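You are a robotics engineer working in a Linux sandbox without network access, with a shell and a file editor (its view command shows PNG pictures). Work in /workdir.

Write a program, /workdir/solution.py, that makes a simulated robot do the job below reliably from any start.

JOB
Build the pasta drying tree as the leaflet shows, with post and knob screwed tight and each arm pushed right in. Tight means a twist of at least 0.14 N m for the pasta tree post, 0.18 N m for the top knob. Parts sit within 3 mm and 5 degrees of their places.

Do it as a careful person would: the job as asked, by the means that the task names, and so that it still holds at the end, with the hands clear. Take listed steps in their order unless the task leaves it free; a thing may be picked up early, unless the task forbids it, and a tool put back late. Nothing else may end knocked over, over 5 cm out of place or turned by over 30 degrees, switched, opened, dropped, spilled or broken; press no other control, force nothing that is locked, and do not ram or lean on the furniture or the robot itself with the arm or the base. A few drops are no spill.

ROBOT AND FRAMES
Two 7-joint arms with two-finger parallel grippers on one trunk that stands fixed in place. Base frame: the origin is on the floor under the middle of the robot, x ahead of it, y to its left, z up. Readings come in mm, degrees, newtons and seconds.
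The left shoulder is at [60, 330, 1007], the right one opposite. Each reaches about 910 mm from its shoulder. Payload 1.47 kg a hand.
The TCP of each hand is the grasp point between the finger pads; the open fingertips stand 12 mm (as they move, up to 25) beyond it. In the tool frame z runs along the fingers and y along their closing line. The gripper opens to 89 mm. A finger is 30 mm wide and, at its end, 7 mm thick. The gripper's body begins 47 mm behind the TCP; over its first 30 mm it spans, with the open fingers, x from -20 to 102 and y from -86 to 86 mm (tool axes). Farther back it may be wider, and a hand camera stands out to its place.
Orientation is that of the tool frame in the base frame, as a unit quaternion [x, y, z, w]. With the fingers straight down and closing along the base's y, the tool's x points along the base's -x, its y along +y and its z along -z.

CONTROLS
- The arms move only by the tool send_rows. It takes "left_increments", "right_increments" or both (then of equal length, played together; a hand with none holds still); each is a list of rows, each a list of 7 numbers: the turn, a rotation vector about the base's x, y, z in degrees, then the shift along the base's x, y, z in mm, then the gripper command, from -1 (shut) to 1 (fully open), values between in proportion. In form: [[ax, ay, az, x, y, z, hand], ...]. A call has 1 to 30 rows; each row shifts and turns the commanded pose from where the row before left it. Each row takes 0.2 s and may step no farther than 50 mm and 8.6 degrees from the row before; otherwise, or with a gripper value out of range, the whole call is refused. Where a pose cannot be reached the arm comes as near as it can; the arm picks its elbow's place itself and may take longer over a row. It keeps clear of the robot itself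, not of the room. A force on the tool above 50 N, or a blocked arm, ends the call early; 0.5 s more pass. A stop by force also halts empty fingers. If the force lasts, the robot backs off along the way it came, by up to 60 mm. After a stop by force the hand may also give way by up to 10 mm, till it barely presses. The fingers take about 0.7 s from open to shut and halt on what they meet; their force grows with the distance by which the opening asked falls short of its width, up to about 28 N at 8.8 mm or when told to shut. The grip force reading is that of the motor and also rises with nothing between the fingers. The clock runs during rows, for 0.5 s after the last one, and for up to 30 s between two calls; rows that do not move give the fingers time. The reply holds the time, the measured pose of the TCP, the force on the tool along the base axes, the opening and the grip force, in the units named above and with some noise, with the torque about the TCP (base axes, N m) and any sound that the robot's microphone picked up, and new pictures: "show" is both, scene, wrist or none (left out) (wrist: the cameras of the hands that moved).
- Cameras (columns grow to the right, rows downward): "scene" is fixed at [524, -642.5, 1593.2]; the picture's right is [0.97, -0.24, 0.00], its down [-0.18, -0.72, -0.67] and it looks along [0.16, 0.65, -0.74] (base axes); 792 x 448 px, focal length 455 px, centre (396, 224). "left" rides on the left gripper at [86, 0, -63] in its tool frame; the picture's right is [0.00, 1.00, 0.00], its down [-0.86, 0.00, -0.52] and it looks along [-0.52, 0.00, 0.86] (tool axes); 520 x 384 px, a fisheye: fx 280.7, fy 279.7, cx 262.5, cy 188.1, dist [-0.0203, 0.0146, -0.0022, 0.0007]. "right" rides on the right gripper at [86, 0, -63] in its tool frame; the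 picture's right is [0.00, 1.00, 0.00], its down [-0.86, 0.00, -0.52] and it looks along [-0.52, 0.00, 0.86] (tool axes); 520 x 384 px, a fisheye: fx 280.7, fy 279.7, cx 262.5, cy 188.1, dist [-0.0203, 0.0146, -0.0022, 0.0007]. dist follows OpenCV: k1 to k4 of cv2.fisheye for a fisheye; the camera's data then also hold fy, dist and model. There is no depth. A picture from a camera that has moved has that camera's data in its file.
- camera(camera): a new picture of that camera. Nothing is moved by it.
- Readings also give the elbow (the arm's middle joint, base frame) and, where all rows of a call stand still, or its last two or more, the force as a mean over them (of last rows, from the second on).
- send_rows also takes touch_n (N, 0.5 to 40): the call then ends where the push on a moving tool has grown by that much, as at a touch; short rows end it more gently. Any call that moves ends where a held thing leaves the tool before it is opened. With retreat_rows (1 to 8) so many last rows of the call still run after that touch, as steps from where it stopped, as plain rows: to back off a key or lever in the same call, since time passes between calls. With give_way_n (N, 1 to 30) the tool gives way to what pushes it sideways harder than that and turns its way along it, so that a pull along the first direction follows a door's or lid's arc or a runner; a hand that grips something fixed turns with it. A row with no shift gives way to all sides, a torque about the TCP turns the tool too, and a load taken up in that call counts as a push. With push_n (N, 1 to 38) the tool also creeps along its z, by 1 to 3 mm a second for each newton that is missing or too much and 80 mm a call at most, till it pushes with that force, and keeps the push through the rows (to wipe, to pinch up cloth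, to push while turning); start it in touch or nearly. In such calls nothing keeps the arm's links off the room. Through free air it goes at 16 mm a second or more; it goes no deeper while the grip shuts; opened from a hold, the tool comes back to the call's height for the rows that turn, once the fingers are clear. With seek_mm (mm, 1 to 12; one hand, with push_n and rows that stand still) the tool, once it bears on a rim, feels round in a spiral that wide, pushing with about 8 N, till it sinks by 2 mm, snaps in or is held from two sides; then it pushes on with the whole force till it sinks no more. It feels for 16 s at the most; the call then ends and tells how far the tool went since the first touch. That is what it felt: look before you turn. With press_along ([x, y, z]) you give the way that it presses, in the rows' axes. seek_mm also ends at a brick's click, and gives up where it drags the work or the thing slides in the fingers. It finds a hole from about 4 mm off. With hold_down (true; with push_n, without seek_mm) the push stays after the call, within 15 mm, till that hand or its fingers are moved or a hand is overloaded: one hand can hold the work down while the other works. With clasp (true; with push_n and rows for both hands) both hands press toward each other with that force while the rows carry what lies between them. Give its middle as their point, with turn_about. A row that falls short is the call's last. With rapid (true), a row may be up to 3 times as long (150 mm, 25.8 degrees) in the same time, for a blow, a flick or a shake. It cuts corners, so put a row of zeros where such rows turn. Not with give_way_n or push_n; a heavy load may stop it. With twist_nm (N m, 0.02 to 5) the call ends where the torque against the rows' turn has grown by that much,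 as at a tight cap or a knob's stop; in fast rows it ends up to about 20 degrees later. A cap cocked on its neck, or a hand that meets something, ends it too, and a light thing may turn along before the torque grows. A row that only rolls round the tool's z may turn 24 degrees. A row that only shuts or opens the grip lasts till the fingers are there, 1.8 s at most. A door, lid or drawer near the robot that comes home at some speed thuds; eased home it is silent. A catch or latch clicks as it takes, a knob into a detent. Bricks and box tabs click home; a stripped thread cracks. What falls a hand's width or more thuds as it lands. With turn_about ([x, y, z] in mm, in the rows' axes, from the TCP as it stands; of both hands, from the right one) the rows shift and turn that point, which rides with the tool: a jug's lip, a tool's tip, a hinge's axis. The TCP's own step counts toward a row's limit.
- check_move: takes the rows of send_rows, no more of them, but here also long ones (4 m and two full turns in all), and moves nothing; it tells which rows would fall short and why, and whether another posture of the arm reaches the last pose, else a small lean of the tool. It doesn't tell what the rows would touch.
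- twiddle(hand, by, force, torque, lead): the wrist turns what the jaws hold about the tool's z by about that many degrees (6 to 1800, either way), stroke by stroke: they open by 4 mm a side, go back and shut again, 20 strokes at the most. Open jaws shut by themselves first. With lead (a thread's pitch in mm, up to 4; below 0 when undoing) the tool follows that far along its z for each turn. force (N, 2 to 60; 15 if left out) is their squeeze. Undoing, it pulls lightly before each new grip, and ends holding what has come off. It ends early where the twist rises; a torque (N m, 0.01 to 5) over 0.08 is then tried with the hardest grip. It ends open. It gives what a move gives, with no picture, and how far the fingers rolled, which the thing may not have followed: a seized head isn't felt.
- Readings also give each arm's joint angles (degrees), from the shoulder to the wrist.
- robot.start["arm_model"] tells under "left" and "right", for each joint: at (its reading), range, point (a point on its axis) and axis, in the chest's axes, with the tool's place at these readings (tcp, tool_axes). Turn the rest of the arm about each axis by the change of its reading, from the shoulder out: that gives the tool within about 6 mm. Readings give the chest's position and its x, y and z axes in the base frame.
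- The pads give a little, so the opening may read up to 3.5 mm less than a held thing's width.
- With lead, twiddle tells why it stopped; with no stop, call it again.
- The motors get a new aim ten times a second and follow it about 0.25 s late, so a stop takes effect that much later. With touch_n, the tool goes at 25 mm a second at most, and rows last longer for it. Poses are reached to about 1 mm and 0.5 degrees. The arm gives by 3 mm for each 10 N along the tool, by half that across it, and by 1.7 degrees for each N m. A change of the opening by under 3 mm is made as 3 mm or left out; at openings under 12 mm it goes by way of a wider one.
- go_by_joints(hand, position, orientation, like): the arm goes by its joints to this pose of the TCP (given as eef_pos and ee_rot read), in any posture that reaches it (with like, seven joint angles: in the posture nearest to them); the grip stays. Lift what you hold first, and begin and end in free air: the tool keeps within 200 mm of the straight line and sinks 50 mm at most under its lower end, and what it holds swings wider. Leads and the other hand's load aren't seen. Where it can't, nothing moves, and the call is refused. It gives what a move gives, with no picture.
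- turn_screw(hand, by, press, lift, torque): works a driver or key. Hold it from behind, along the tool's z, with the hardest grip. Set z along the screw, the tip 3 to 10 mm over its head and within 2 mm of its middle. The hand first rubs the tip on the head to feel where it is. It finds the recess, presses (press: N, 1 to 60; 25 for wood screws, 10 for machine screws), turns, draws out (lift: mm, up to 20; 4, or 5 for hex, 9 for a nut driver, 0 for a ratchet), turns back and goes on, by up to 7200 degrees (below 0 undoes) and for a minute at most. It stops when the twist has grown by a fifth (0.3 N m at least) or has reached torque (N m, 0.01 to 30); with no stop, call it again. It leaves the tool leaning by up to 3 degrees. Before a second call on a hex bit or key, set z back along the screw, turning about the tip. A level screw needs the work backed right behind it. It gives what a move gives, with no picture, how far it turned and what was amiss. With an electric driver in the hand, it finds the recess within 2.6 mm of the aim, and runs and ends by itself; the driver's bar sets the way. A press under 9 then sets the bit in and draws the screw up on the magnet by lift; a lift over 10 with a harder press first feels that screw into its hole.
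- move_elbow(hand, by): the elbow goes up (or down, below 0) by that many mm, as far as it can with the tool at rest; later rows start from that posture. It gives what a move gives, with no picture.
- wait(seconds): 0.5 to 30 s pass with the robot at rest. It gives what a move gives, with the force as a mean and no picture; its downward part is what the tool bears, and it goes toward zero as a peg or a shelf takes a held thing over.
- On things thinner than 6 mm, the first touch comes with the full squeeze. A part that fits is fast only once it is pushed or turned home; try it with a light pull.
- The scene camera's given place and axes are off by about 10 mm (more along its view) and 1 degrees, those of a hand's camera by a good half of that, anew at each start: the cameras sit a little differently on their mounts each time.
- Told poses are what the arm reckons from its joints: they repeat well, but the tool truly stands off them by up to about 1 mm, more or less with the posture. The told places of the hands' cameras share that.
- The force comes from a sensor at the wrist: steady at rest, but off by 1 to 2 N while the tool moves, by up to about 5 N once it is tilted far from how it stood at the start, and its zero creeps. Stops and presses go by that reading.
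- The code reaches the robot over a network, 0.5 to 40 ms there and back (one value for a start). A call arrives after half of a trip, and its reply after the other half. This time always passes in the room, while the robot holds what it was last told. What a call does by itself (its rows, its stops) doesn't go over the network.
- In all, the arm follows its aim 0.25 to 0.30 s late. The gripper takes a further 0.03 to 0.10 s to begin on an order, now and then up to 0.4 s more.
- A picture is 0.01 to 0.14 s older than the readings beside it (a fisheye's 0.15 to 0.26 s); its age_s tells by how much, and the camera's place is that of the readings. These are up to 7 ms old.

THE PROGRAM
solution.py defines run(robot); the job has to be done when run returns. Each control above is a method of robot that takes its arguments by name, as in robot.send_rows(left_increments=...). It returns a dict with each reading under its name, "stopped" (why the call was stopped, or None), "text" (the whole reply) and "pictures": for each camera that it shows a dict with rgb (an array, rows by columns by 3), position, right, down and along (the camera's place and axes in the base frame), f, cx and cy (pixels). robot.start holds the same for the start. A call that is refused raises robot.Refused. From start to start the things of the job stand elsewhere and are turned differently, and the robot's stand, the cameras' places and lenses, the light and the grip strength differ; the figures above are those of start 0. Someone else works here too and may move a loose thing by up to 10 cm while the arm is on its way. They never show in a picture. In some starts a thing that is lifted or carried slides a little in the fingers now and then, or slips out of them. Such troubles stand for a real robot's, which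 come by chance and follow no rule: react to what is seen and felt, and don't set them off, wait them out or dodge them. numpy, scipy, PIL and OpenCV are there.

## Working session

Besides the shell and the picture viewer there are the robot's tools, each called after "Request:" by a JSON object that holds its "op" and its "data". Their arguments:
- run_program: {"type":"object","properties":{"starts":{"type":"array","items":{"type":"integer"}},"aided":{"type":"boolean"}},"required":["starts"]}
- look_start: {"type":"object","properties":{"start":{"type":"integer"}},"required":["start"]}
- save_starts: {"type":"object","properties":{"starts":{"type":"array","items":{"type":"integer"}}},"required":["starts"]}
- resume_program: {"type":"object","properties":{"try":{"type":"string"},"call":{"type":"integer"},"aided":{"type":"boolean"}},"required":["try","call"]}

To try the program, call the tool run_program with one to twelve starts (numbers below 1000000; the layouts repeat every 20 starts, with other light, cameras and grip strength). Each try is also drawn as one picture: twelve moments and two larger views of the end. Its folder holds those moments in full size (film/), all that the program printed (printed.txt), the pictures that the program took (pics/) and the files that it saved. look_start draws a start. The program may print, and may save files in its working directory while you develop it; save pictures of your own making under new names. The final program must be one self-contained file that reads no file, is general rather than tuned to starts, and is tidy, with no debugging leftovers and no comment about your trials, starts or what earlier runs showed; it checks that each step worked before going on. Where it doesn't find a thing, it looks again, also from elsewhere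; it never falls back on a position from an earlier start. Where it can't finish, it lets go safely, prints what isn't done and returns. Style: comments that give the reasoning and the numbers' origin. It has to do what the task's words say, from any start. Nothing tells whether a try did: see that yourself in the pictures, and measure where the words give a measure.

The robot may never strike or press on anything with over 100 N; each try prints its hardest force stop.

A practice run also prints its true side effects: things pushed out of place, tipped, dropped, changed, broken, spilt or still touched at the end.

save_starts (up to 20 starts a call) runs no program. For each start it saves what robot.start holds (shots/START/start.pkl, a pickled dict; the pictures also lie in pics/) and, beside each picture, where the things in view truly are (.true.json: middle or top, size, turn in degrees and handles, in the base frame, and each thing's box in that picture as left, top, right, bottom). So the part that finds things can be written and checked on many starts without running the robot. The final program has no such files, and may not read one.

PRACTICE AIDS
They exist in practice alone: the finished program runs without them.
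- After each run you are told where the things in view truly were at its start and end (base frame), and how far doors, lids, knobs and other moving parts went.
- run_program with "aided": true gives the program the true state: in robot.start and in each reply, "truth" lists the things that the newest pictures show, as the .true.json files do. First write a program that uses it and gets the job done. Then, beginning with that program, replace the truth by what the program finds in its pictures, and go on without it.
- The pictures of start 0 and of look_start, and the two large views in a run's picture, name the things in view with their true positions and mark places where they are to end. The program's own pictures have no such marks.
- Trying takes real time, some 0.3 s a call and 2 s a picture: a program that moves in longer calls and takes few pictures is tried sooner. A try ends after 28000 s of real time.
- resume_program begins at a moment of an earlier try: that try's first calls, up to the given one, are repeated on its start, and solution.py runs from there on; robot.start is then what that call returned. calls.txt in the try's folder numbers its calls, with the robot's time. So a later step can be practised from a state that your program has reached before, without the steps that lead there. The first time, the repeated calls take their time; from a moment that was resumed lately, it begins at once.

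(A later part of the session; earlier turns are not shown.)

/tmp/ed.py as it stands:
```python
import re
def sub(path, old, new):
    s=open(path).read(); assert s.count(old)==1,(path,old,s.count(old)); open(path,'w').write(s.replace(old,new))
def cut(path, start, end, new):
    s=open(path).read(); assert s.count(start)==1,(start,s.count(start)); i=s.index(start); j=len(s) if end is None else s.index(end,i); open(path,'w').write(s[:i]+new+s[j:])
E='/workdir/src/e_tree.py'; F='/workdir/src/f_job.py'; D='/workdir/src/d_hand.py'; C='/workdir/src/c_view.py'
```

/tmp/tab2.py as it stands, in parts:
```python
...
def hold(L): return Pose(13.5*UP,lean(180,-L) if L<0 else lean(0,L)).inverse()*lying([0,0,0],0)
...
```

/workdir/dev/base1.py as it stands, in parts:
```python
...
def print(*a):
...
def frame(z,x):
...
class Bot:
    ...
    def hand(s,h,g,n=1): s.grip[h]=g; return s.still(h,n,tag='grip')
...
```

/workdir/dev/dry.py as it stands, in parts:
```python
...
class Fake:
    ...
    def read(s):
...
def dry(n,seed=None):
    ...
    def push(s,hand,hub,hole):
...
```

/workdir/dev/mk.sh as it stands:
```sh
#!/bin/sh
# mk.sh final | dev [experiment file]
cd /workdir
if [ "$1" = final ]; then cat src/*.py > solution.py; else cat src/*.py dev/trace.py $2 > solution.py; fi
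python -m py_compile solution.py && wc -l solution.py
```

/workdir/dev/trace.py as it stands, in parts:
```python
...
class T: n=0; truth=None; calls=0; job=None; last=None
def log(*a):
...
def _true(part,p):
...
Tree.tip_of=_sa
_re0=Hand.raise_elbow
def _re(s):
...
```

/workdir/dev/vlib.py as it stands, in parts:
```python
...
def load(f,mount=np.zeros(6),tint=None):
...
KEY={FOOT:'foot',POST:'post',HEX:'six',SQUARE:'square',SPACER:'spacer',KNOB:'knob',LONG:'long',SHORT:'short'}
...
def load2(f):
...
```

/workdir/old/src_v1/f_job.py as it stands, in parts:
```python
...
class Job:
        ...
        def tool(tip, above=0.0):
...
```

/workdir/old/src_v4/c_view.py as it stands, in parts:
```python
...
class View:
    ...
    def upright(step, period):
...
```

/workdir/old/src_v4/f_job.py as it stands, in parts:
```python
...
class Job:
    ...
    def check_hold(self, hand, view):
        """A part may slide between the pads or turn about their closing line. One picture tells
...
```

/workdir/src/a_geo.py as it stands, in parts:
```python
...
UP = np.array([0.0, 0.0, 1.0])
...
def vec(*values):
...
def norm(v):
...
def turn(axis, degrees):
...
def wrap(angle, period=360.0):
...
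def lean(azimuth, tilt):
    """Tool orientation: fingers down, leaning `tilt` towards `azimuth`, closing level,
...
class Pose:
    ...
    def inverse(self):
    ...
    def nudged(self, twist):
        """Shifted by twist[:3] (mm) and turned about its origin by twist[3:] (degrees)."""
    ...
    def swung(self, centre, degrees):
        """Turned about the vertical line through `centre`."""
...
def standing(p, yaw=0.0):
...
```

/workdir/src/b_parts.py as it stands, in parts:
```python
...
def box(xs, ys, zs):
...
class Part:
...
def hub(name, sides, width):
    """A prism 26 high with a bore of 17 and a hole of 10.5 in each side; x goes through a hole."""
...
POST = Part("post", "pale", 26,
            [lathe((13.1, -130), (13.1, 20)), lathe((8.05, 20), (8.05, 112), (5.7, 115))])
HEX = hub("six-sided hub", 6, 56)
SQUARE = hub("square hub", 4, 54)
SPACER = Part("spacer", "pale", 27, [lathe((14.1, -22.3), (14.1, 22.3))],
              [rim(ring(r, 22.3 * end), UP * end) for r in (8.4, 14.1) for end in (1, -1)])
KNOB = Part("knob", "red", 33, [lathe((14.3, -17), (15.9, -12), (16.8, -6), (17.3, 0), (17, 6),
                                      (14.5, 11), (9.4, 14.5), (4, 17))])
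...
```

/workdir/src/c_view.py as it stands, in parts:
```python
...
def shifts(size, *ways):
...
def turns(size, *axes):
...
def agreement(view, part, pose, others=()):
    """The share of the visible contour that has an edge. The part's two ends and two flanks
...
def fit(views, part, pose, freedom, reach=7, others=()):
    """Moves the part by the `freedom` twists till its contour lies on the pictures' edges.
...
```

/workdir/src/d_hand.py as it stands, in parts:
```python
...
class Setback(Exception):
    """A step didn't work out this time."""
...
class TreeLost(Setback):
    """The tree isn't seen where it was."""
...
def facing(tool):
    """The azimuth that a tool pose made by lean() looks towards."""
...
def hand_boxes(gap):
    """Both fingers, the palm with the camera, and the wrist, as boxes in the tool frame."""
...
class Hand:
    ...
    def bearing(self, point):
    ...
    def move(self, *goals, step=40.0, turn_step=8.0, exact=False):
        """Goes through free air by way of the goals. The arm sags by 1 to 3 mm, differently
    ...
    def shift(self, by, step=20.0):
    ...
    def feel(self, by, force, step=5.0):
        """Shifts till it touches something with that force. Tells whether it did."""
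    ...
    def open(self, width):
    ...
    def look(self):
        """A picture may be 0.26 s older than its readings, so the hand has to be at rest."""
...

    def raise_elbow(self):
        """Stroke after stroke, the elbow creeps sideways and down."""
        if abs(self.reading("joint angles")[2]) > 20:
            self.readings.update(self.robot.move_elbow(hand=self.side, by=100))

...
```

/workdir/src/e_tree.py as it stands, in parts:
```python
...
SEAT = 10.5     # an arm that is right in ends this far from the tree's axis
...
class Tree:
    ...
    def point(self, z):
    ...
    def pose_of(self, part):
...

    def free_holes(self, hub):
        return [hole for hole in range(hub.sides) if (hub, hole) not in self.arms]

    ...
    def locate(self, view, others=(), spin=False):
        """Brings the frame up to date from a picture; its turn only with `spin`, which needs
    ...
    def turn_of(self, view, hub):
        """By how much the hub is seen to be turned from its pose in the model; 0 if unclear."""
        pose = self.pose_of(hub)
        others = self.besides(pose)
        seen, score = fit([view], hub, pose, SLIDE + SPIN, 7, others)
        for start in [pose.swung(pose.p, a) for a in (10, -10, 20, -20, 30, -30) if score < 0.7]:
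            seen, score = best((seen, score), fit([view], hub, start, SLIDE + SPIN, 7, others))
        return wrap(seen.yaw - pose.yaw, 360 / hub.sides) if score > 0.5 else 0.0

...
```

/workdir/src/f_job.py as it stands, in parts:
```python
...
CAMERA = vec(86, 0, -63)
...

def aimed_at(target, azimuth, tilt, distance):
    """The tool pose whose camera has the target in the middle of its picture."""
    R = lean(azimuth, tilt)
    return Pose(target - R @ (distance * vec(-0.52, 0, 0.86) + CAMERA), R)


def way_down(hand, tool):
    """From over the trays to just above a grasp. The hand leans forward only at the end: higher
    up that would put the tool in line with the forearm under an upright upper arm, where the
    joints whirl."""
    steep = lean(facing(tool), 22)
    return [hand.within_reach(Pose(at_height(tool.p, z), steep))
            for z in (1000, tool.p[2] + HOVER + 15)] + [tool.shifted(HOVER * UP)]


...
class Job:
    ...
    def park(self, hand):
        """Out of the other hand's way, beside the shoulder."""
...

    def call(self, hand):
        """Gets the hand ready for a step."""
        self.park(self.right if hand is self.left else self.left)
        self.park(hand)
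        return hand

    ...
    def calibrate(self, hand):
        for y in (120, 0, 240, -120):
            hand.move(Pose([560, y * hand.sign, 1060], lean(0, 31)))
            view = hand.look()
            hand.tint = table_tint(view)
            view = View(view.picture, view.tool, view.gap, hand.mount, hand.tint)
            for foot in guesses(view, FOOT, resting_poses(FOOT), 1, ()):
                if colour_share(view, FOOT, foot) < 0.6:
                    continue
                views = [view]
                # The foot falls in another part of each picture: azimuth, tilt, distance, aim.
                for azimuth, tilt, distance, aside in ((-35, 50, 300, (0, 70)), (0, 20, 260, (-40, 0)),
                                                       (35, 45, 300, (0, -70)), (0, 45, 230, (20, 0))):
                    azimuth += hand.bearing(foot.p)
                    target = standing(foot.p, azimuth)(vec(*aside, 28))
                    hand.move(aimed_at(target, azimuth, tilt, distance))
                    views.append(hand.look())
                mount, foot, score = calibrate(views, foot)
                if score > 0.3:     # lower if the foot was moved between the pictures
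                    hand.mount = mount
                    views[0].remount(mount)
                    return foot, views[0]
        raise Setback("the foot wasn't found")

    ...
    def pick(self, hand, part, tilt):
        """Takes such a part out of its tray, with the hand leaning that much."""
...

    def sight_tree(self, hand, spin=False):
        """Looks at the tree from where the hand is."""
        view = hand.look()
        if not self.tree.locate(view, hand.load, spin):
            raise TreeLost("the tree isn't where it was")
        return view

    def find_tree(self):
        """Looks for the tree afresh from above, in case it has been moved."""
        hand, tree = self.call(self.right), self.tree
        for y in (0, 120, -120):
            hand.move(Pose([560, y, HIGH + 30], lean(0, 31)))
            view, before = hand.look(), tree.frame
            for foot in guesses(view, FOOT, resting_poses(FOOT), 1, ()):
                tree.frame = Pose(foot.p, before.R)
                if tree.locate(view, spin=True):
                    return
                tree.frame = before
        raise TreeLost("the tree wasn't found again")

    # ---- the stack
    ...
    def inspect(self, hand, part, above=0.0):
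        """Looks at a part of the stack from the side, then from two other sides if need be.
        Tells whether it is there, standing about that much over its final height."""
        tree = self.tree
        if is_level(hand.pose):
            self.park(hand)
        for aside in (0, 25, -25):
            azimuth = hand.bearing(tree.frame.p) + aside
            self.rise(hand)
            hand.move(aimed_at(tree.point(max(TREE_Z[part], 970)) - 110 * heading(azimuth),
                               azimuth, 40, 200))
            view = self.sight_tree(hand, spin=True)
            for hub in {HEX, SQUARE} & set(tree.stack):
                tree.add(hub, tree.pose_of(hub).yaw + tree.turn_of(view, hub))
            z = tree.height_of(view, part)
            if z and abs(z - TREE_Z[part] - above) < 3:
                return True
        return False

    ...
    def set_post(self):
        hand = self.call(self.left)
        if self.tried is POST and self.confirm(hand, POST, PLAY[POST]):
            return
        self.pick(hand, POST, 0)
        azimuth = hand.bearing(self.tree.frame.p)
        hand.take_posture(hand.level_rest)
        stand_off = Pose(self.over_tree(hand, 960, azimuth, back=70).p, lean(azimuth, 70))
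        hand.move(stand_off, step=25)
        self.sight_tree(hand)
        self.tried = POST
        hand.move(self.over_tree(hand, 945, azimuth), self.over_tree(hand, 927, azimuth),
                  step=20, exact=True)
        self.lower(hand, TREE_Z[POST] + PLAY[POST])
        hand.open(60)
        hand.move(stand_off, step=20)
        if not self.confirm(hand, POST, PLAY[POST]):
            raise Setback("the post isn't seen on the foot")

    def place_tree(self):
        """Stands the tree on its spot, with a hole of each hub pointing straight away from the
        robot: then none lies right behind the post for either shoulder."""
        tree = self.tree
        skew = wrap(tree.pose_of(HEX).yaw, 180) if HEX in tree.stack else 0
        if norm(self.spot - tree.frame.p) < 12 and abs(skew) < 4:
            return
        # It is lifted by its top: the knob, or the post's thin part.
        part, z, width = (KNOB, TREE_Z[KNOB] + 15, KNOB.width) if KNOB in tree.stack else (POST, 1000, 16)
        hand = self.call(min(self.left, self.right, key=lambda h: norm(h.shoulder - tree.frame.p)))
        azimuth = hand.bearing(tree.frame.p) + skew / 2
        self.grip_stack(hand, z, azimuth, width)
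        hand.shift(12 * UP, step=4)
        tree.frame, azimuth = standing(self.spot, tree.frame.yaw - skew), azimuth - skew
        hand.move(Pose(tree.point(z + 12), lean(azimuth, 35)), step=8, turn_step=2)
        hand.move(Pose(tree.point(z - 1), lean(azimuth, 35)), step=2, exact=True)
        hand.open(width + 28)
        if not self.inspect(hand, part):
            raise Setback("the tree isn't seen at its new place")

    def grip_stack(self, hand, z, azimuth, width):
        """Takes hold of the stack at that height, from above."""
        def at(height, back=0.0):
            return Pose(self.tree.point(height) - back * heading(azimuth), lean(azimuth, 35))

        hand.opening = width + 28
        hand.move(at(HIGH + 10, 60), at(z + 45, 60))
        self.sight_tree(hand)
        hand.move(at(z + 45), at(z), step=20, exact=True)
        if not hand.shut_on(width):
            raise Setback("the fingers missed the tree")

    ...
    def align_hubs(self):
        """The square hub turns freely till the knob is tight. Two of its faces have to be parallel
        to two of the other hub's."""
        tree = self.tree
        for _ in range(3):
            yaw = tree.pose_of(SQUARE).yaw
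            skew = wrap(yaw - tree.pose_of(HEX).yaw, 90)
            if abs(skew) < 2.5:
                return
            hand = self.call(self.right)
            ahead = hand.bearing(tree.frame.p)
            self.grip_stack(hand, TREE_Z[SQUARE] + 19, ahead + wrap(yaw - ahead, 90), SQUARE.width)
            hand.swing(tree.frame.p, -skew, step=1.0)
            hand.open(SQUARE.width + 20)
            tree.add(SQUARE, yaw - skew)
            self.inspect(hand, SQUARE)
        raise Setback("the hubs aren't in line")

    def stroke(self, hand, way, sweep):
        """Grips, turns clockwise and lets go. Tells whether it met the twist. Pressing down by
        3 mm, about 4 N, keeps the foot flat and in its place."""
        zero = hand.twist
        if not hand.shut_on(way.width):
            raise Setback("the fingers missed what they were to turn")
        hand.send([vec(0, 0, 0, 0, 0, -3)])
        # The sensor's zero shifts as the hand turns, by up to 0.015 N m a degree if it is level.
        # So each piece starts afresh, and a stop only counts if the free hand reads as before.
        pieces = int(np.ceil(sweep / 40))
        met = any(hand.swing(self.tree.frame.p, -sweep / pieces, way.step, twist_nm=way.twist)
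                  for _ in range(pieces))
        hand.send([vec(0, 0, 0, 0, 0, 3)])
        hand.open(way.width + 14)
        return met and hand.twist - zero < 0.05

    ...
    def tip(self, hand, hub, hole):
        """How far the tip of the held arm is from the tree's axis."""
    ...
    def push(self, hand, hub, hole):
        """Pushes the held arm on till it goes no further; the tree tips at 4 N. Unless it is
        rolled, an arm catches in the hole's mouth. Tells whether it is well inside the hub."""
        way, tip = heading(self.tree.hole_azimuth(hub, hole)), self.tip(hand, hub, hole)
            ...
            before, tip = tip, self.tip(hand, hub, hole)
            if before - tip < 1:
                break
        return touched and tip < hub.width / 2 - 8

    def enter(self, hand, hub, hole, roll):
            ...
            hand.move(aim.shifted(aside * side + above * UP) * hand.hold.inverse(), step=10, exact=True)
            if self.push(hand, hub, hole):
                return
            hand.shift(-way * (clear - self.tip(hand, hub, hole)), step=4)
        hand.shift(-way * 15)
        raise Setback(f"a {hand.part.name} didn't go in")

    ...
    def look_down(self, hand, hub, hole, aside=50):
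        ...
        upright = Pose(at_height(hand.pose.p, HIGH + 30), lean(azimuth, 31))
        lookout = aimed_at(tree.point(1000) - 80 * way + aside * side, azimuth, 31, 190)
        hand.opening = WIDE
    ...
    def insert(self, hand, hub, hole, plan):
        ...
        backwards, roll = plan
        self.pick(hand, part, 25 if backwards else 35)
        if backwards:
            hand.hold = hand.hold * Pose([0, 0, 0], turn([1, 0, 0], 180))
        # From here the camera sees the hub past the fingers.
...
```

```bash
cd /workdir && cat > /tmp/e1.py <<'EOF'
exec(open('/tmp/ed.py').read())
# --- aimed_at takes an orientation
cut(F,'def aimed_at(','def way_down','''def aimed_at(target, R, distance):
    """The tool pose of that orientation whose camera has the target in its picture's middle."""
    return Pose(target - R @ (distance * vec(-0.52, 0, 0.86) + CAMERA), R)


''')
sub(F,'aimed_at(target, azimuth, tilt, distance))','aimed_at(target, lean(azimuth, tilt), distance))')
sub(F,'''                               azimuth, 40, 200))''','''                               lean(azimuth, 40), 200))''')
sub(F,'aside * side, azimuth, 31, 190)','aside * side, upright.R, 190)')
sub(F,'''    def call(self, hand):
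        """Gets the hand ready for a step."""
        self.park(self.right if hand is self.left else self.left)
''','''    def other(self, hand):
        return self.right if hand is self.left else self.left

    def call(self, hand):
        """Gets the hand ready for a step."""
        self.park(self.other(hand))
''')
# --- slides
sub(D,'''    def raise_elbow(self):''','''    def seen_load(self, view, others=()):
        """Where a picture shows the held part, which may have sunk between the pads and turned
        about their closing line. Each mm of that has to fit a little better."""
        part, pose = self.load[0]
        x, y, z = self.pose.R.T
        down = self.pose.R @ -self.origin.R[2]      # as it was when the part was lifted
        freedom = shifts(5, x, z) + shifts(1, y) + turns(5, y)
        fits = [fit([view], part, pose.nudged(np.r_[sunk * down, turned * y]), freedom, 5, others)
                for sunk in (0, 6, 12) for turned in {-sunk, 0, sunk}]
        seen, score = max(fits, key=lambda f: f[1] - 0.01 * norm(f[0].p - pose.p))
        return seen if score > 0.6 else pose

    def raise_elbow(self):''')
EOF
python /tmp/e1.py && cat > dev/t8.py <<'EOF'
# own-camera slide detection: real looks, and the same with the believed hold wrong by a slide
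exec(open('dev/vlib.py').read())
from multiprocessing import Pool
class H(Hand):
    def __init__(s,v,part,pose,R0): s.v=v; s.part=part; s.hold=v.tool.inverse()*pose; s.origin=Pose([0,0,0],R0)
    pose=property(lambda s:s.v.tool)
def one(f):
    d=pickle.load(open(f,'rb'))
    if not d['held']: return None
    v=load2(f); part,pose=v.load[0]; tool=v.tool
    x=min([x for x in v.truth if KEY[part] in x['name']],key=lambda x:norm(pose.p-x['centre']),default=None)
    ax=tool.R.T@pose.axis
    tilt={POST:0,HEX:56,SPACER:40}.get(part,35 if part.length<100 or ax[0]>0 else 25); R0=lean(0,tilt); down=tool.R@-R0[2]
    out=[]
    for sunk,turned in ((0,0),(12.5,9),(12.5,-13)):
        p=pose.nudged(np.r_[-sunk*down,-turned*tool.R[:,1]])
        s=H(v,part,p,R0).seen_load(v); out.append(norm(s.p-p.p))
    return f[5:-4],KEY[part],norm(pose.p-x['centre']) if x else 0,*out
fs=sorted(sum([glob.glob('runs/03[47]_start*/*_%s.pkl'%k) for k in sys.argv[1:]],[]))
t=time.time()
with Pool(2) as P: R=[r for r in P.map(one,fs) if r]
print('time per call',(time.time()-t)*2/len(R)/3)
for k in KEY.values():
    A=np.array([r[2:] for r in R if r[1]==k and r[2]<3.7])
    if len(A): print(k,len(A)); [print('  ',np.sort(A[:,i]).round(1)[::1 if len(A)<20 else 1][(slice(-12,None) if i==1 else slice(0,12))]) for i in (1,2,3)]
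print([r for r in R if r[2]>3.7])
EOF
python dev/t8.py thread set_post insert
```

```text
time per call 0.06324430427165946
post 25
   [0.9 1.  1.2 1.5 2.1 2.2 2.4 2.7 2.9 3.1 3.1 3.3]
   [11.9 11.9 12.  12.2 12.3 12.5 12.5 12.5 12.6 12.6 12.6 12.7]
   [11.9 11.9 12.  12.1 12.2 12.2 12.5 12.5 12.5 12.6 12.6 12.7]
six 28
   [0.6 0.6 0.7 0.7 1.1 1.1 1.1 1.1 1.1 1.5 1.6 2.1]
   [11.4 11.4 11.4 11.5 11.6 11.6 11.6 11.9 12.  12.  12.  12.1]
   [ 0.   0.  11.4 11.4 11.5 11.5 11.6 11.6 11.6 11.9 12.  12. ]
square 22
   [0.8 0.9 0.9 0.9 1.  1.  1.1 1.3 1.9 2.  2.9 3. ]
   [ 0.   1.5 11.6 12.  12.1 12.3 12.3 12.3 12.5 12.5 12.6 12.9]
   [ 0.  11.5 11.6 12.1 12.1 12.1 12.2 12.3 12.3 12.5 12.5 12.5]
spacer 22
   [0.8 0.8 0.8 0.9 1.  1.  1.1 1.2 1.4 1.4 2.1 2.1]
   [10.4 11.3 11.5 11.6 11.7 11.7 11.8 11.9 12.  12.  12.  12.1]
   [10.4 11.3 11.5 11.6 11.7 11.7 11.8 11.8 11.9 11.9 12.  12. ]
knob 22
   [1.  1.1 1.2 1.4 1.4 1.7 1.7 1.7 1.7 1.8 1.8 2.2]
   [10.7 10.8 11.  11.1 11.2 11.3 11.3 11.4 11.5 11.5 11.6 11.7]
   [10.6 10.8 10.8 11.  11.  11.  11.3 11.4 11.4 11.4 11.6 11.8]
long 68
   [ 4.   4.1  4.3  4.7  4.9  5.   5.1  5.8  5.8  6.5  8.  12.9]
   [6.1 6.7 7.3 7.7 7.8 8.2 8.5 8.6 8.6 8.7 8.9 9.4]
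   [0.  2.5 6.1 6.7 7.7 7.9 8.2 8.4 8.6 8.7 8.8 9.4]
short 40
   [ 4.8  4.9  5.   5.2  5.9  6.   6.9  7.2  7.6  8.4  9.5 10.4]
   [1.2 1.2 2.  2.8 2.9 3.1 4.2 4.4 4.5 4.6 4.9 5. ]
   [1.8 2.  3.1 3.3 3.9 4.3 4.5 4.5 4.8 5.5 5.8 5.9]
[('037_start17/063_insert', 'long', 13.77825765699577, 19.39433454133648, 10.121524483385373, 1.1718571004216928e-13), ('037_start19/069_insert', 'long', 12.495071049351148, 10.28695030211586, 22.57608059405163, 23.18207940871049), ('037_start19/093_insert', 'long', 12.600589644029986, 12.67116413899322, 25.156309604611256, 25.210916053739933), ('037_start35/064_insert', 'long', 3.8502903964889956, 3.2752971887119244, 15.779898488948216, 15.309747879937145)]
```

```bash
cd /workdir && cat > /tmp/e2.py <<'EOF'
exec(open('/tmp/ed.py').read())
sub(D,'return seen if score > 0.6 else pose','return seen if score > 0.5 else pose')
sub(F,'''    def sight_tree(self, hand, spin=False):''','''    def check_hold(self, hand, view, others=()):
        """A part that has slid in the fingers is held too poorly to be fitted, and has to go back.
        The eye is good to about 3 mm; it is trusted less with each try."""
        seen = hand.seen_load(view, others)
        part, pose = hand.load[0]
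        ends = np.outer([part.low, part.high], UP) * (part.length > 100)
        if np.linalg.norm(seen(ends) - pose(ends), axis=1).max() > 4 + len(self.grasps_tried):
            hand.origin = hand.origin * hand.hold * seen.inverse() * hand.pose
            hand.hold = hand.pose.inverse() * seen
            raise Setback(f"the {part.name} has slid in the fingers")

    def show(self, hand):
        """An arm is so thin that the hand's own camera, which looks along the pads, can't tell
        how it lies between them. So the other hand looks at it from the side."""
        other, spot = self.other(hand), vec(560, 330 * hand.sign, 1030)
        hand.move(Pose(spot, lean(0, 31)))
        other.move(aimed_at(spot, turn([1, 0, 0], 50 * hand.sign) @ lean(0, 31), 350))
        view = other.look()
        self.park(other)
        body = Part("hand", "dark", 0, [box(*b) for b in hand_boxes(hand.gap)])
        self.check_hold(hand, view, [(body, hand.pose)])

    def sight_tree(self, hand, spin=False):''')
sub(F,'''        hand.move(stand_off, step=25)
        self.sight_tree(hand)
        self.tried = POST''','''        hand.move(stand_off, step=25)
        self.check_hold(hand, self.sight_tree(hand))
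        self.tried = POST''')
sub(F,'''        self.sight_tree(hand)
        self.tried = part''','''        self.check_hold(hand, self.sight_tree(hand))
        self.tried = part''')
sub(F,'''        self.pick(hand, part, 25 if backwards else 35)
''','''        self.pick(hand, part, 25 if backwards else 35)
        self.show(hand)
''')
# --- strokes
sub(F,'''        zero = hand.twist
''','''        zero, start = hand.twist, facing(hand.pose)
''')
sub(F,'''        # The sensor's zero shifts as the hand turns, by up to 0.015 N m a degree if it is level.
        # So each piece starts afresh, and a stop only counts if the free hand reads as before.
''','''        # The sensor's zero shifts as the hand turns, by up to 0.02 N m a degree if it is level.
        # So each piece starts afresh, and a stop only counts if it comes early in the stroke and
        # the free hand then reads as before.
''')
sub(F,'return met and hand.twist - zero < 0.05','return met and wrap(start - facing(hand.pose)) < 30 and hand.twist - zero < 0.05')
EOF
python /tmp/e2.py; grep -n "def push" -A40 src/f_job.py | head -5; python dev/pu.py 037_start17 037_start19 037_start35 2>&1 | cut -c1-220 | head -60
```

```text
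569:    def push(self, hand, hub, hole):
570-        """Pushes the held arm on till it goes no further; the tree tips at 4 N. Unless it is
571-        rolled, an arm catches in the hole's mouth. Tells whether it is well inside the hub."""
572-        way, tip = heading(self.tree.hole_azimuth(hub, hole)), self.tip(hand, hub, hole)
573-        for count in range(6):
-- 037_start17
13 l way 180.0 ok (-3.0,1.2)14.1 (-6.0,0.1)29.5 (-6.5,0.2)31.3 (-6.6,-0.5)33.3 (-7.2,0.1)36.1 (-7.1,0.7)37.3 (-2.3,3.4)14.6 (-5.8,2.4)29.6 (-6.9,2.2)31.1 (-7.1,2.3)33.2 (-7.4,2.4)34.9 (-8.1,1.5)37.6 (-1.5,1.2)14.9 (-4.4,
14 l way 180.0 ok (-2.0,0.4)11.6 (-4.4,0.4)21.2 (-4.7,0.1)21.2
15 l way 120.0 ok (-2.4,1.7)9.0 (-2.7,1.5)10.6 (-3.7,1.8)22.2 (-3.0,0.9)22.4
16 l way -120.0 ok (-1.1,0.1)14.7 (-2.6,0.0)20.2 (-3.0,0.3)20.2
17 l way 60.0 ok (0.2,-0.4)15.4 (-0.6,0.2)19.3 (-0.4,0.2)19.4
18 l way -60.0 ok (-0.3,0.0)15.1 (0.2,0.0)19.7 (-0.3,0.5)19.8
-- 037_start19
12 l way -180.0 ok (0.1,1.1)15.2 (0.5,2.2)22.4 (-0.6,1.4)22.3
13 l way 120.0 ok (2.6,-1.1)14.3 (2.8,-2.4)16.1 (4.7,-4.1)17.9 (6.7,-5.8)26.2 (7.0,-7.1)28.3 (8.4,-6.7)31.7 (3.1,1.3)14.8 (3.9,2.2)30.0 (4.1,1.8)32.3 (4.5,2.0)34.4 (4.1,1.7)36.2 (4.7,2.1)37.7 (4.7,1.9)11.4
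14 l way 120.0 ok (0.1,-0.9)13.2 (-0.3,0.2)22.1 (0.0,0.9)22.2
15 l way -120.0 ok (0.4,0.5)14.5 (-1.2,0.8)21.0 (-1.5,0.8)21.1
17 l way 60.0 ok (2.2,-0.9)13.0 (2.3,-0.5)21.3 (2.9,-0.7)21.4
18 l way -60.0 ok (1.3,-0.4)11.3 (1.5,-0.4)11.5 (1.4,1.9)12.4 (2.1,2.0)12.8
-- 037_start35
12 l way 180.0 ok (-0.6,-0.4)3.3 (-1.6,1.1)3.5 (-1.5,0.5)3.5 (-0.1,3.1)3.4 (0.4,0.7)3.4 (0.1,3.2)3.6 (0.4,-2.7)3.5 (0.0,-0.4)3.3 (-1.8,-1.9)3.6 (-1.4,-0.6)3.7 (-1.5,0.1)3.5 (-2.0,1.9)3.8 (-2.1,3.7)3.6 (-2.5,4.7)3.9 (1.3,
13 l way 120.0 ok (0.2,2.2)7.2 (-1.1,3.6)19.8 (-0.1,2.1)22.4 (0.8,1.3)22.4
14 l way -120.0 ok (2.0,0.3)13.3 (1.9,0.5)20.4 (1.9,0.4)20.4
15 l way 60.0 ok (1.6,-0.9)13.8 (1.1,-0.9)20.6 (2.6,-1.5)21.6
16 l way -60.0 ok (2.5,-0.2)14.4 (3.0,-0.3)20.8 (1.7,0.1)21.5
17 l way -0.0 ok (-0.1,-0.3)7.0 (-0.8,0.1)21.9 (-1.5,-0.1)22.0
18 r way -180.0 ok (-0.1,-1.3)15.0 (0.2,-1.4)19.8 (0.8,-1.2)19.8
19 r way -90.0 ok (-0.0,0.5)15.0 (0.1,0.4)20.4 (-0.5,1.1)20.4
20 r way 90.0 ok (0.0,-0.7)5.1 (0.5,-1.1)5.1 (0.4,2.0)4.1 (1.0,1.6)4.0 (1.8,0.2)5.1 (2.0,-1.0)6.8 (2.0,-1.3)19.9 (3.0,-1.4)19.9
21 r way -0.0 ok (-0.1,-0.2)5.6 (-1.1,-0.2)19.4 (-2.2,0.3)19.5
```

```bash
cd /workdir && cat > /tmp/e3.py <<'EOF'
exec(open('/tmp/ed.py').read())
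sub(F,"            if before - tip < 1:\n","            if before - tip < 1 or tip < SEAT - 8:\n")
sub(F,'''            if self.push(hand, hub, hole):
                return
            hand.shift(-way * (clear - self.tip(hand, hub, hole)), step=4)
''','''            inside, tip = self.push(hand, hub, hole), self.tip(hand, hub, hole)
            passed_by = tip < SEAT - 6
            if inside and not passed_by:
                return
            hand.shift(-way * (clear - tip), step=4)
            if passed_by:
                break
''')
cut(F,'    def place_tree(self):','    def grip_stack','''    def place_tree(self):
        """Stands the tree on its spot, with a hole of each hub pointing straight away from the
        robot: then none lies right behind the post for either shoulder."""
        tree = self.tree
        # It is lifted by its top: the knob, or the post's thin part.
        part, z, width = (KNOB, 1047, KNOB.width) if KNOB in tree.stack else (POST, 1000, 16)
        for _ in range(4):
            skew = tree.skew()
            if norm(self.spot - tree.frame.p) < 12 and abs(skew) < 6:
                return
            hand = self.call(self.left if tree.frame.p[1] > 0 else self.right)
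            azimuth = hand.bearing(tree.frame.p) + skew / 2
            self.grip_stack(hand, z, azimuth, width)
            try:
                hand.shift(15 * UP, step=4)
                tree.frame = standing(self.spot, tree.frame.yaw - skew)
                hand.move(Pose(tree.point(z + 15), lean(azimuth - skew, 35)),
                          step=8, turn_step=2, exact=True)
                hand.feel(-18 * UP, 7, step=2)      # it weighs about 5 N
            except Setback as trouble:
                raise TreeLost(trouble)
            hand.open(width + 28)
            if not self.inspect(hand, part):
                break
        raise Setback("the tree isn't seen at its new place")

''')
sub(E,'''    def free_holes(self, hub):''','''    def skew(self):
        """The azimuth of the line on which both hubs have holes."""
        if SQUARE not in self.stack:
            return 0.0
        return min(wrap(self.pose_of(SQUARE).yaw + vec(0, 90), 180),
                   key=lambda azimuth: abs(wrap(azimuth - self.pose_of(HEX).yaw, 60)))

    def free_holes(self, hub):''')
sub(E,'''        for start in [pose.swung(pose.p, a) for a in (10, -10, 20, -20, 30, -30) if score < 0.7]:
''','''        for angle in np.arange(10, 360 / hub.sides, 10) if score < 0.7 else ():
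            start = pose.swung(pose.p, angle)
''')
sub(F,"skew = wrap(yaw - tree.pose_of(HEX).yaw, 90)","skew = wrap(yaw - tree.pose_of(HEX).yaw, 30)")
sub(F,'''                if tree.locate(view, spin=True):
                    return
''','''                if tree.locate(view, spin=True):
                    if SQUARE in tree.stack:    # it hides the other hub from above
                        self.inspect(hand, HEX)
                    return
''')
EOF
python /tmp/e3.py; grep -n "F \[" runs/037_start0/log.txt | grep place_tree | cut -c1-140; cat dev/dall.sh; sed -n 1,80p dev/dry.py
```

```text
307:   place_tree.shift l t382 [ 708.5   80.4 1008.8] az-21.4 F [-0.3 -1.3 -9. ] Tz0.11 g15.8 J 3 22 20 97 -14 27 8 
308:   place_tree.move l t384 [ 631.1   56.4 1014.8] az-21.3 F [ 0.  -1.1 -8.7] Tz0.11 g15.8 J 5 9 21 112 -14 24 15 
309:   place_tree.move l t387 [632.   56.  999.9] az-20.8 F [-0.9 -1.2 -6.4] Tz0.12 g15.8 J 6 10 20 113 -16 22 17 
310:   place_tree.move l t388 [ 631.8   56.3 1000. ] az-20.8 F [ 0.3 -1.  -2.7] Tz0.11 g15.8 J 6 10 20 113 -16 21 17 
311:   place_tree.move l t389 [ 632.1   56.2 1000. ] az-21.1 F [-0.2 -1.5  0.6] Tz0.20 g15.8 J 5 10 20 113 -15 22 16 
312:   place_tree.move l t390 [632.   55.9 999.9] az-21.1 F [-0.7 -1.   3.1] Tz0.14 g15.8 J 6 10 20 113 -16 22 17 
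313:   place_tree.open l t392 [ 631.8   56.1 1000. ] az-21.0 F [-0.4 -1.  -0.2] Tz0.10 g43.6 J 6 10 20 113 -16 22 16 
760:   place_tree.shift l t928 [ 645.8   49.4 1054.8] az-35.0 F [ -0.5  -1.1 -10.6] Tz0.10 g33.7 J 18 10 6 104 9 31 -17 
761:   place_tree.move l t931 [ 632.3   56.7 1062.4] az-16.7 F [ 0.1 -1.2 -9.7] Tz0.10 g33.7 J 25 7 1 106 -11 32 17 
762:   place_tree.move l t933 [ 631.8   56.2 1046.5] az-16.1 F [-0.4 -1.1 -8.8] Tz0.12 g33.7 J 25 7 0 108 -12 29 19 
763:   place_tree.open l t934 [ 631.8   56.1 1045.9] az-16.1 F [-0.2 -0.9 -0.5] Tz0.10 g60.7 J 26 7 0 108 -13 29 20 
#!/bin/sh
cd /workdir
(python dev/dry.py 0 1 2 3 4 5 6 7 8 9 > /tmp/d1 2>&1 & python dev/dry.py 10 11 12 13 14 15 16 17 18 19 > /tmp/d2 2>&1; wait)
cat /tmp/d1 /tmp/d2 | wc -l; cat /tmp/d1 /tmp/d2 | sed 's/  */ /g' | cut -c1-170 | head -${1:-25}
# kinematic dry run of the real Job code: python dev/dry.py starts... [v]
import sys,pickle,json,glob,os
sys.path.insert(0,'/workdir/dev')
from kin import Kin
exec(''.join(open(f).read() for f in sorted(glob.glob('/workdir/src/*.py'))))
np.set_printoptions(precision=0,suppress=True,linewidth=200)
exec(os.environ.get('SET',''))
KEY={FOOT:'foot',POST:'post',HEX:'six',SQUARE:'square',SPACER:'spacer',KNOB:'knob',LONG:'long',SHORT:'short'}
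VERB='v' in sys.argv
def who():
    f=sys._getframe(2)
    while f.f_code.co_name in('send','send_rows','move','shift','feel','swing','worm','open','<genexpr>','play'): f=f.f_back
    return f.f_code.co_name
class Fake:
    class Refused(Exception): pass
    def __init__(s,n):
        st=pickle.load(open(f'/workdir/shots/{n}/start.pkl','rb')); s.K={h:Kin(st,h) for h in(LEFT,RIGHT)}
        s.q={h:np.array(st[h+'_joint angles']) for h in s.K}; s.gap={h:88.8 for h in s.K}; s.start=s.read(); s.job=None; s.stat={}
    def read(s):
        r={'stopped':None}
        for h,k in s.K.items():
            x,R,P,A=k.fk(s.q[h]); r.update({h+'_eef_pos':x,h+'_ee_rot':Rotation.from_matrix(R).as_quat(),h+'_joint angles':s.q[h],h+'_finger_gap':s.gap[h],h+'_torque':[0,0,0]})
        return r
    def note(s,key,v,w,q):
        if key not in s.stat or v<s.stat[key][0]: s.stat[key]=(v,w,q.copy())
    def go_by_joints(s,hand,position,orientation,like):
        s.q[hand],e=s.K[hand].ik(np.array(position),Rotation.from_quat(orientation).as_matrix(),like); assert e<1; return s.read()
    def move_elbow(s,hand,by):
        x,R,_,_=s.K[hand].fk(s.q[hand]); q=s.q[hand].copy()
        for _ in range(30): q[2]*=.8; q,e=s.K[hand].ik(x,R,q)
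        s.q[hand]=q; return s.read()
    def send_rows(s,turn_about=None,**k):
        h=LEFT if 'left_increments' in k else RIGHT; kin=s.K[h]; q=s.q[h]; x,R,_,_=kin.fk(q); w=who(); hand=getattr(s.job,h)
        rows=np.array(k[h+'_increments']); t=s.job.tree; P=surface([x for x in t.things() if not (w=='push' and norm(x[1].p-hand.pose.p)<30)]) if t else []
        if hand.opening: s.gap[h]=hand.opening
        c=None if turn_about is None else x+turn_about
        for row in rows:
            if not row[:6].any(): continue
            if c is not None: c=c+row[3:6]; x=x+row[3:6]
            q0=q; n=2
            for _ in range(n):
                Q=turn(row[:3],1/n); R=Q@R; x=x+row[3:6]/n if c is None else c+Q@(x-c)
                q,e=kin.ik(x,R,q,it=6,margin=0)
            X,_,PP,A=kin.fk(q); Jm=np.vstack([np.cross(A,X-PP).T,200*A.T]); tool=Pose(x,R)
            s.note('err',-e,w,q); s.note('limit',np.minimum(q-kin.rng[:,0],kin.rng[:,1]-q)[[0,1,2,4,5,6]].min(),w,q); s.note('J4',q[3],w,q)
            s.note('sv',np.linalg.svd(Jm)[1][-1],w,q); s.note('speed',-np.abs(q-q0).max(),w,q)
            if len(P):
                s.note('hand',clearance(tool,s.gap[h],P) if w not in('lower','stroke','turn_till_stiff','place_tree','grip_stack','push_home','align_hubs') else 99,w,q)
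                links=np.vstack([np.linspace(PP[3],PP[4],8),np.linspace(PP[4],PP[6],4)])
                s.note('links',np.linalg.norm(links[:,None]-P[::5],axis=2).min()-55,w,q); s.note('linkz',links[:,2].min()-55-740,w,q)
                if hand.part in(LONG,SHORT) and w not in('push','enter'):
                    rod=(tool*hand.hold)(np.outer(np.linspace(hand.part.low,hand.part.high,25),UP)); s.note('rod',np.linalg.norm(rod[:,None]-P,axis=2).min()-5,w,q)
        s.q[h]=q
        if VERB and rows[:,:6].any(): print('     ',w,h[0],x,q)
        return s.read()
def dry(n,seed=None):
    global find,refit,free_spot
    rob=Fake(n); job=rob.job=Job(rob); tr=json.load(open(f'/workdir/shots/{n}/pics/000_scene.true.json'))['things']; loose={}
    rs=np.random.RandomState(seed or 0)
    for p,k in KEY.items():
        X=[x for x in tr if k in x['name']]
        loose[p]=[lying(at_height(x['centre'],766 if p is POST else 761),x['yaw']+(90 if p is POST else 0)) if p in(POST,LONG,SHORT) else standing(x['centre'],x['yaw']+(90 if p is HEX else 0)) for x in X]
        if not X: return print(n,'lacks',k)
    loose[FOOT][0].p[2]=740
    if loose[POST][0].axis[0]<0: loose[POST][0]=lying(loose[POST][0].p,azimuth_of(-loose[POST][0].axis))
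    find=lambda view,kind,*a: loose[kind]
    refit=lambda view,part,pose:(pose,1)
    gap=(loose[POST][0].p[1]+loose[HEX][0].p[1])/2
    free_spot=lambda *a: vec(max(640,loose[LONG][0].p[0]-80),np.clip(40,gap-35,gap+35),740)
    Hand.look=lambda s:None
    def shut_on(s,w): s.opening=0; rob.gap[s.side]=w; s.readings.update(rob.read()); return True
    Hand.shut_on=shut_on
    def take(s,hand,part,pose,*a):
        r=take0(s,hand,part,pose,*a); loose[part].remove(pose); return r
    Job.take=take
    def calibrate(s,hand):
        foot=loose[FOOT][0]; hand.move(Pose([560,120*hand.sign,1060],lean(0,31)))
        for azimuth,tilt,distance,aside in ((-35,50,300,(0,70)),(0,20,260,(-40,0)),(35,45,300,(0,-70)),(0,45,230,(20,0))):
            azimuth+=hand.bearing(foot.p); hand.move(aimed_at(standing(foot.p,azimuth)(vec(*aside,28)),azimuth,tilt,distance))
        return foot,None
```

```bash
cd /workdir && python - <<'EOF'
exec(open('/tmp/ed.py').read())
sub(F,"hand.feel(-18 * UP, 7, step=2)      # it weighs about 5 N","hand.feel(-18 * UP, 9, step=2)      # till the table bears its 9 N")
sub('/workdir/dev/dry.py',"(vec(*aside,28)),azimuth,tilt,distance))","(vec(*aside,28)),lean(azimuth,tilt),distance))")
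sub('/workdir/dev/dry.py',"    Hand.look=lambda s:None\n","    Hand.look=lambda s:None\n    Job.check_hold=lambda *a:None\n")
EOF
sed -n 80,130p dev/dry.py; dev/dall.sh 40
```

```text
            azimuth+=hand.bearing(foot.p); hand.move(aimed_at(standing(foot.p,azimuth)(vec(*aside,28)),lean(azimuth,tilt),distance))
        return foot,None
    Job.calibrate=calibrate; Job.sight_tree=lambda *a,**k:None; Tree.tip_of=lambda *a,n=[0]:(n.append(0),None if len(n)%2==0 else 11)[1]
    Tree.height_of=lambda s,view,part:s.pose_of(part).p[2]; Tree.turn_of=lambda *a:0; Tree.locate=lambda *a,**k:True
    def lower(s,hand,z): hand.shift((z-hand.load[0][1].p[2])*UP,step=10)
    Job.lower=lower
    def push(s,hand,hub,hole):
        way=heading(s.tree.hole_azimuth(hub,hole)); hand.shift(way*(s.tip(hand,hub,hole)-SEAT-2)); hand.worm(way,4,3,1); return True
    Job.push=push
    done=[0]
    def stroke(s,hand,way,sweep):
        stroke0(s,hand,way,sweep); done[0]+=sweep
        if way.width==33 and way.step<2: s.tree.frame=standing(s.tree.frame.p+[2,2,0],s.tree.frame.yaw-4)
        return done[0]>1400
    Job.stroke=stroke
    worst={}
    for name,step,*a in job.steps():
        rob.stat={}; done[0]=0
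        if VERB: print('==',name)
        try: job.tried=None; step(*a)
        except Setback as e: print(n,name,'SETBACK',e,rob.q); job.back_off()
        lim=dict(err=-1,limit=12,J4=35,sv=12,speed=-40,hand=8,links=30,linkz=0,rod=6)
        bad=[f'{k} {v:.0f} {w} {q}' for k,(v,w,q) in rob.stat.items() if v<lim[k]]
        if bad: print(n,name,'|',' | '.join(bad))
take0,stroke0=Job.take,Job.stroke
for n in sys.argv[1:]:
    if n!='v': dry(int(n))
9
5 finding the foot | sv 8 calibrate [ 62. 23. -45. 120. -76. -12. 88.]
7 the six-sided hub on the post | limit 2 take [ -19. 27. 24. 130. 144. 29. -173.] | speed -49 pick [-25. 18. 41. 132. 69. -0. -89.]
8 the post on the foot | limit 9 lower [ 17. 55. 5. 122. -1. -86. -4.]
10 the post on the foot | err -1 rise [ 41. 22. -31. 113. -97. -16. 97.] | sv 7 rise [ 41. 22. -31. 113. -97. -16. 97.]
11 the post on the foot | sv 8 rise [ 43. 22. -32. 112. -97. -17. 97.]
14 the post on the foot | sv 10 rise [ 17. 19. -3. 120. -68. -8. 62.]
16 long arm 4 | err -20 look_down [-51. 8. 94. 107. -22. 45. 26.]
17 long arm 1 | err -15 look_down [ 175. -26. -139. 80. -24. 50. 14.] | limit 0 look_down [ 175. -17. -149. 87. -10. 48. 1.]
17 long arm 2 | limit 7 park [ 168. -20. -138. 89. -20. 46. 13.]
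```

```bash
cd /workdir && python dev/dry.py 17 v | sed -n '/== long arm 1/,/== long arm 2/p' | cut -c1-120; python dev/dry.py 16 v | sed -n '/== long arm 4/,/== long arm 5/p' | cut -c1-120
```

```text
== long arm 1
      park l [ 540.  420. 1085.] [ 15. -22. -25. 129.  -6.  40.  -7.]
      rise l [ 540.  420. 1115.] [ 15. -23. -24. 125.  -6.  45.  -7.]
      look_down l [ 683.  115. 1093.] [ 39.  14. -24.  92.  15.  45. -16.]
      look_round l [ 629.  425. 1070.] [ 27.   3. -39. 105.   8.  52. -15.]
      pick l [669. 339. 829.] [ 22.  27. -21. 117.  32.  14. -25.]
      take l [669. 339. 830.] [ 22.  27. -21. 117.  32.  14. -25.]
      take l [669. 339. 775.] [ 15.  34. -13. 116.  38.   8. -30.]
      take l [669. 339. 774.] [ 15.  34. -13. 116.  38.   8. -30.]
      take l [669. 339. 830.] [ 22.  27. -21. 117.  32.  14. -25.]
      pick l [ 669.  339. 1000.] [ 32.  13. -35. 106.  12.  42.  -9.]
      show l [ 560.  330. 1030.] [ 33. -18. -32. 135. -19.  31.  14.]
      show r [ 520.  136. 1193.] [ 11.   1.  34. 106.  17.  17.  46.]
      park r [ 540. -420. 1085.] [-10. -20.  -3. 129.   8.  40. -17.]
      rise l [ 560.  330. 1085.] [ 34. -21. -30. 127. -18.  41.  13.]
      come_down l [615. 183. 975.] [ 110.  -37. -102.  124.   70.   32.  -46.]
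      insert l [777.  60. 935.] [ 156.  -59. -125.   83.   55.   24.  -32.]
      enter l [767.  60. 935.] [ 154.  -58. -123.   86.   56.   23.  -34.]
      push l [747.  60. 935.] [ 151.  -57. -120.   91.   59.   21.  -37.]
      push l [743.  60. 935.] [ 150.  -57. -119.   92.   59.   20.  -38.]
      push_home l [744.  60. 934.] [ 150.  -57. -119.   92.   59.   20.  -38.]
      push l [748.  60. 934.] [ 151.  -57. -120.   91.   59.   21.  -37.]
      push l [743.  60. 934.] [ 150.  -57. -119.   92.   59.   20.  -38.]
      push_home l [747.  98. 948.] [ 146.  -54. -120.   93.   58.   25.  -36.]
      push_home l [775. 164. 969.] [ 144.  -53. -126.   86.   52.   35.  -28.]
      rise l [ 775.  164. 1115.] [ 145.  -41. -126.   79.   48.   43.  -11.]
      look_down l [ 683.  115. 1093.] [ 172.  -15. -150.   92.   -5.   44.   -4.]
      rise l [ 683.  115. 1115.] [ 172.  -15. -150.   89.   -5.   48.   -4.]
      look_down l [ 683.   15. 1093.] [ 175.  -26. -139.   80.  -24.   50.   14.]
17 long arm 1 | err -15 look_down [ 175.  -26. -139.   80.  -24.   50.   14.] | limit 0 look_down [ 175.  -17. -149.   8
== long arm 2
== long arm 4
      park l [ 540.  420. 1085.] [ 31. -26. -38. 129. -17.  42.   1.]
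      look_round l [ 624.  374. 1070.] [ -2.   0.  -3. 107.   2.  51.  -6.]
      pick l [691. 404. 830.] [-17.  29.  13. 119.  20.  -2. -30.]
      take l [691. 404. 830.] [-17.  29.  13. 119.  20.  -2. -30.]
      take l [691. 404. 775.] [-20.  37.  16. 117.  19.  -9. -31.]
      take l [691. 404. 774.] [-20.  37.  16. 117.  19.  -9. -31.]
      take l [691. 404. 829.] [-17.  29.  13. 119.  20.  -2. -30.]
      pick l [ 691.  404. 1000.] [ -2.  16.  -6.  99.   8.  44. -14.]
      show l [ 560.  330. 1030.] [  2. -16.  -2. 135.  -1.  30.   1.]
      show r [ 520.  136. 1193.] [ 22.   1.  23. 107.  18.  17.  46.]
      park r [ 540. -420. 1085.] [  0. -20. -12. 130.   3.  40. -14.]
      rise l [ 560.  330. 1085.] [  2. -18.  -2. 128.  -1.  39.   1.]
      come_down l [ 524.  -49. 1063.] [ 15.  25.  51.  85. -60.  87. 140.]
      insert l [567. -76. 943.] [ 20.  40.  45.  83. -70.  81. 147.]
      enter l [572. -67. 944.] [ 19.  39.  45.  84. -70.  80. 147.]
      push l [582. -50. 944.] [ 16.  38.  45.  86. -70.  78. 146.]
      push l [584. -47. 944.] [ 16.  38.  45.  87. -70.  77. 146.]
      push_home l [584. -47. 942.] [ 16.  38.  45.  87. -70.  77. 146.]
      push l [582. -50. 942.] [ 16.  38.  45.  86. -70.  78. 146.]
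      push l [584. -47. 942.] [ 16.  38.  45.  87. -70.  77. 146.]
      push_home l [569. -42. 980.] [ 14.  33.  47.  88. -67.  79. 144.]
      push_home l [ 531.  -53. 1045.] [ 16.  28.  50.  86. -62.  86. 141.]
      rise l [ 531.  -53. 1115.] [ 19.  27.  51.  75. -61.  93. 134.]
      look_down l [ 520.   14. 1093.] [-72.  17. 115. 114. -32.  46.  30.]
      rise l [ 520.   14. 1115.] [-72.  18. 116. 111. -32.  50.  29.]
      look_down l [ 607.  -36. 1093.] [-17.  24.  64.  91. -37.  51.  29.]
16 long arm 4 | err -20 look_down [-51.   8.  94. 107. -22.  45.  26.]
== long arm 5
```

```bash
cd /workdir && sed -i 's/vec(560, 330 \* hand.sign, 1030)/vec(680, 330 * hand.sign, 1020)/' src/f_job.py && dev/dall.sh 40; python dev/dry.py 3 v | grep -A2 "show" | cut -c1-100 | tail -12; grep -n "LOOK 06[0-3]" runs/037_start17/log.txt; grep -n "LOOK 06[6-9]" runs/037_start19/log.txt; sed -n '/LOOK 062/,/LOOK 063/p' runs/037_start17/log.txt | cut -c1-150;  sed -n '/LOOK 068/,/LOOK 069/p' runs/037_start19/log.txt | cut -c1-150
```

```text
7
0 long arm 2 | sv 1 park [106. 0. -90. 109. 1. 40. -1.]
5 finding the foot | sv 8 calibrate [ 62. 23. -45. 120. -76. -12. 88.]
7 the six-sided hub on the post | limit 2 take [ -19. 27. 24. 130. 144. 29. -173.] | speed -49 pick [-25. 18. 41. 132. 69. -0. -89.]
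8 the post on the foot | limit 9 lower [ 17. 55. 5. 122. -1. -86. -4.]
10 the post on the foot | err -1 rise [ 41. 22. -31. 113. -97. -16. 97.] | sv 7 rise [ 41. 22. -31. 113. -97. -16. 97.]
11 the post on the foot | sv 8 rise [ 43. 22. -32. 112. -97. -17. 97.]
14 the post on the foot | sv 10 rise [ 17. 19. -3. 120. -68. -8. 62.]
      park l [ 540.  420. 1085.] [ 11. -22. -21. 129.  -3.  40.  -9.]
      rise r [ 680. -330. 1085.] [ -3.   5.   3. 104.  -0.  40.   0.]
--
      show r [ 680. -330. 1020.] [  1.   8.  -1. 111.   0.  30.  -0.]
      show l [ 640. -136. 1183.] [36. 20.  1. 83. 29. 25. 32.]
      park l [ 540.  420. 1085.] [ 11. -22. -21. 129.  -3.  40.  -9.]
      rise r [ 680. -330. 1085.] [  1.   5.  -1. 104.   0.  40.  -0.]
--
      show r [ 680. -330. 1020.] [  4.   8.  -4. 111.   1.  30.  -1.]
      show l [ 640. -136. 1183.] [36. 20.  1. 83. 29. 25. 32.]
      park l [ 540.  420. 1085.] [ 11. -22. -21. 129.  -3.  40.  -9.]
      rise r [ 680. -330. 1085.] [  4.   5.  -4. 104.   1.  40.  -0.]
748:LOOK 060_look_round t947 call 698
752:LOOK 061_take t950 call 701
757:LOOK 062_take t956 call 706
764:LOOK 063_insert t966 call 713
814:LOOK 066_look_round t1008 call 763
818:LOOK 067_take t1012 call 766
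826:LOOK 068_take t1020 call 774
833:LOOK 069_insert t1031 call 781
LOOK 062_take t956 call 706
   refit long arm s 1.00 moved [-0.1  0.1  0. ] err [-0.2  1.1  0. ]
   take.shut_on l t957 [669.1 339.9 774.4] az0.5 F [ 0.3 -0.5 -0.3] Tz0.01 g9.6 J 7 32 -6 117 22 5 -18 
   take.move l t958 [668.8 340.3 829.3] az0.5 F [ 0.2  0.  -0.5] Tz0.00 g9.9 J 12 25 -12 118 18 12 -14 
   pick.move l t961 [668.5 340.9 999.9] az0.6 F [ 0.   0.1 -0.6] Tz-0.01 g9.9 J 17 11 -19 105 6 41 -4 
   rise.move l t962 [ 669.4  340.3 1084.7] az0.6 F [ 0.3 -0.2 -0.4] Tz0.00 g9.9 J 16 9 -19 94 4 55 -3 
   come_down.move l t966 [631.7 185.2 974.8] az-6.3 F [ 0.1 -0.3 -0.4] Tz-0.01 g9.9 J 8 19 -16 114 90 73 -48 
LOOK 063_insert t966 call 713
LOOK 068_take t1020 call 774
   refit long arm s 1.00 moved [-0.3  0.1  0. ] err [-0.6 -0.7  0. ]
   take.shut_on l t1021 [729.8 387.1 775.3] az0.4 F [ 1.1  1.1 -0.4] Tz-0.11 g9.6 J -9 41 4 102 -1 11 -4 
   take.move l t1023 [729.7 387.5 828.7] az0.4 F [ 1.3  1.2 -0.5] Tz-0.09 g9.6 J -9 34 5 102 -1 17 -4 
   pick.move l t1025 [729.8 387.4 999.7] az0.4 F [ 0.9  1.1 -0.6] Tz-0.07 g9.6 J -9 23 5 88 0 46 -4 
   rise.move l t1026 [ 729.7  387.9 1083.9] az0.4 F [ 1.1  1.5 -0.5] Tz-0.09 g9.6 J -9 22 5 75 0 60 -4 
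   come_down.move l t1031 [537.6  -3.  977. ] az-60.5 F [ 1.5  1.6 -1. ] Tz-0.23 g9.6 J 18 9 31 127 -107 57 52 
LOOK 069_insert t1031 call 781
```

```bash
cd /workdir && python - <<'EOF'
exec(open('/tmp/ed.py').read())
sub('/workdir/dev/trace.py',"_re0=Hand.raise_elbow",'''_sl0=Hand.seen_load
def _sl(s,view,others=()):
    r=_sl0(s,view,others); part,pose=s.load[0]; x=_true(part,pose.p); e=np.outer([part.low,0,part.high],UP)
    log('   HOLD',part.name,'seen-believed',np.linalg.norm(r(e)-pose(e),axis=1),r.p-pose.p,'true-believed',x and x['centre']-pose.p,'s',agreement(view,part,r,others),'unseen' if r.p is pose.p or not norm(r.p-pose.p) else '')
    _pk.dump(dict(part=KEY[part],tool=(s.pose.p,s.pose.R),hold=(s.hold.p,s.hold.R),origin=(s.origin.p,s.origin.R),gap=s.gap),open(view.name+'.hold','wb')); return r
Hand.seen_load=_sl
_re0=Hand.raise_elbow''')
EOF
dev/mk.sh dev
```

```text
1789 solution.py
```

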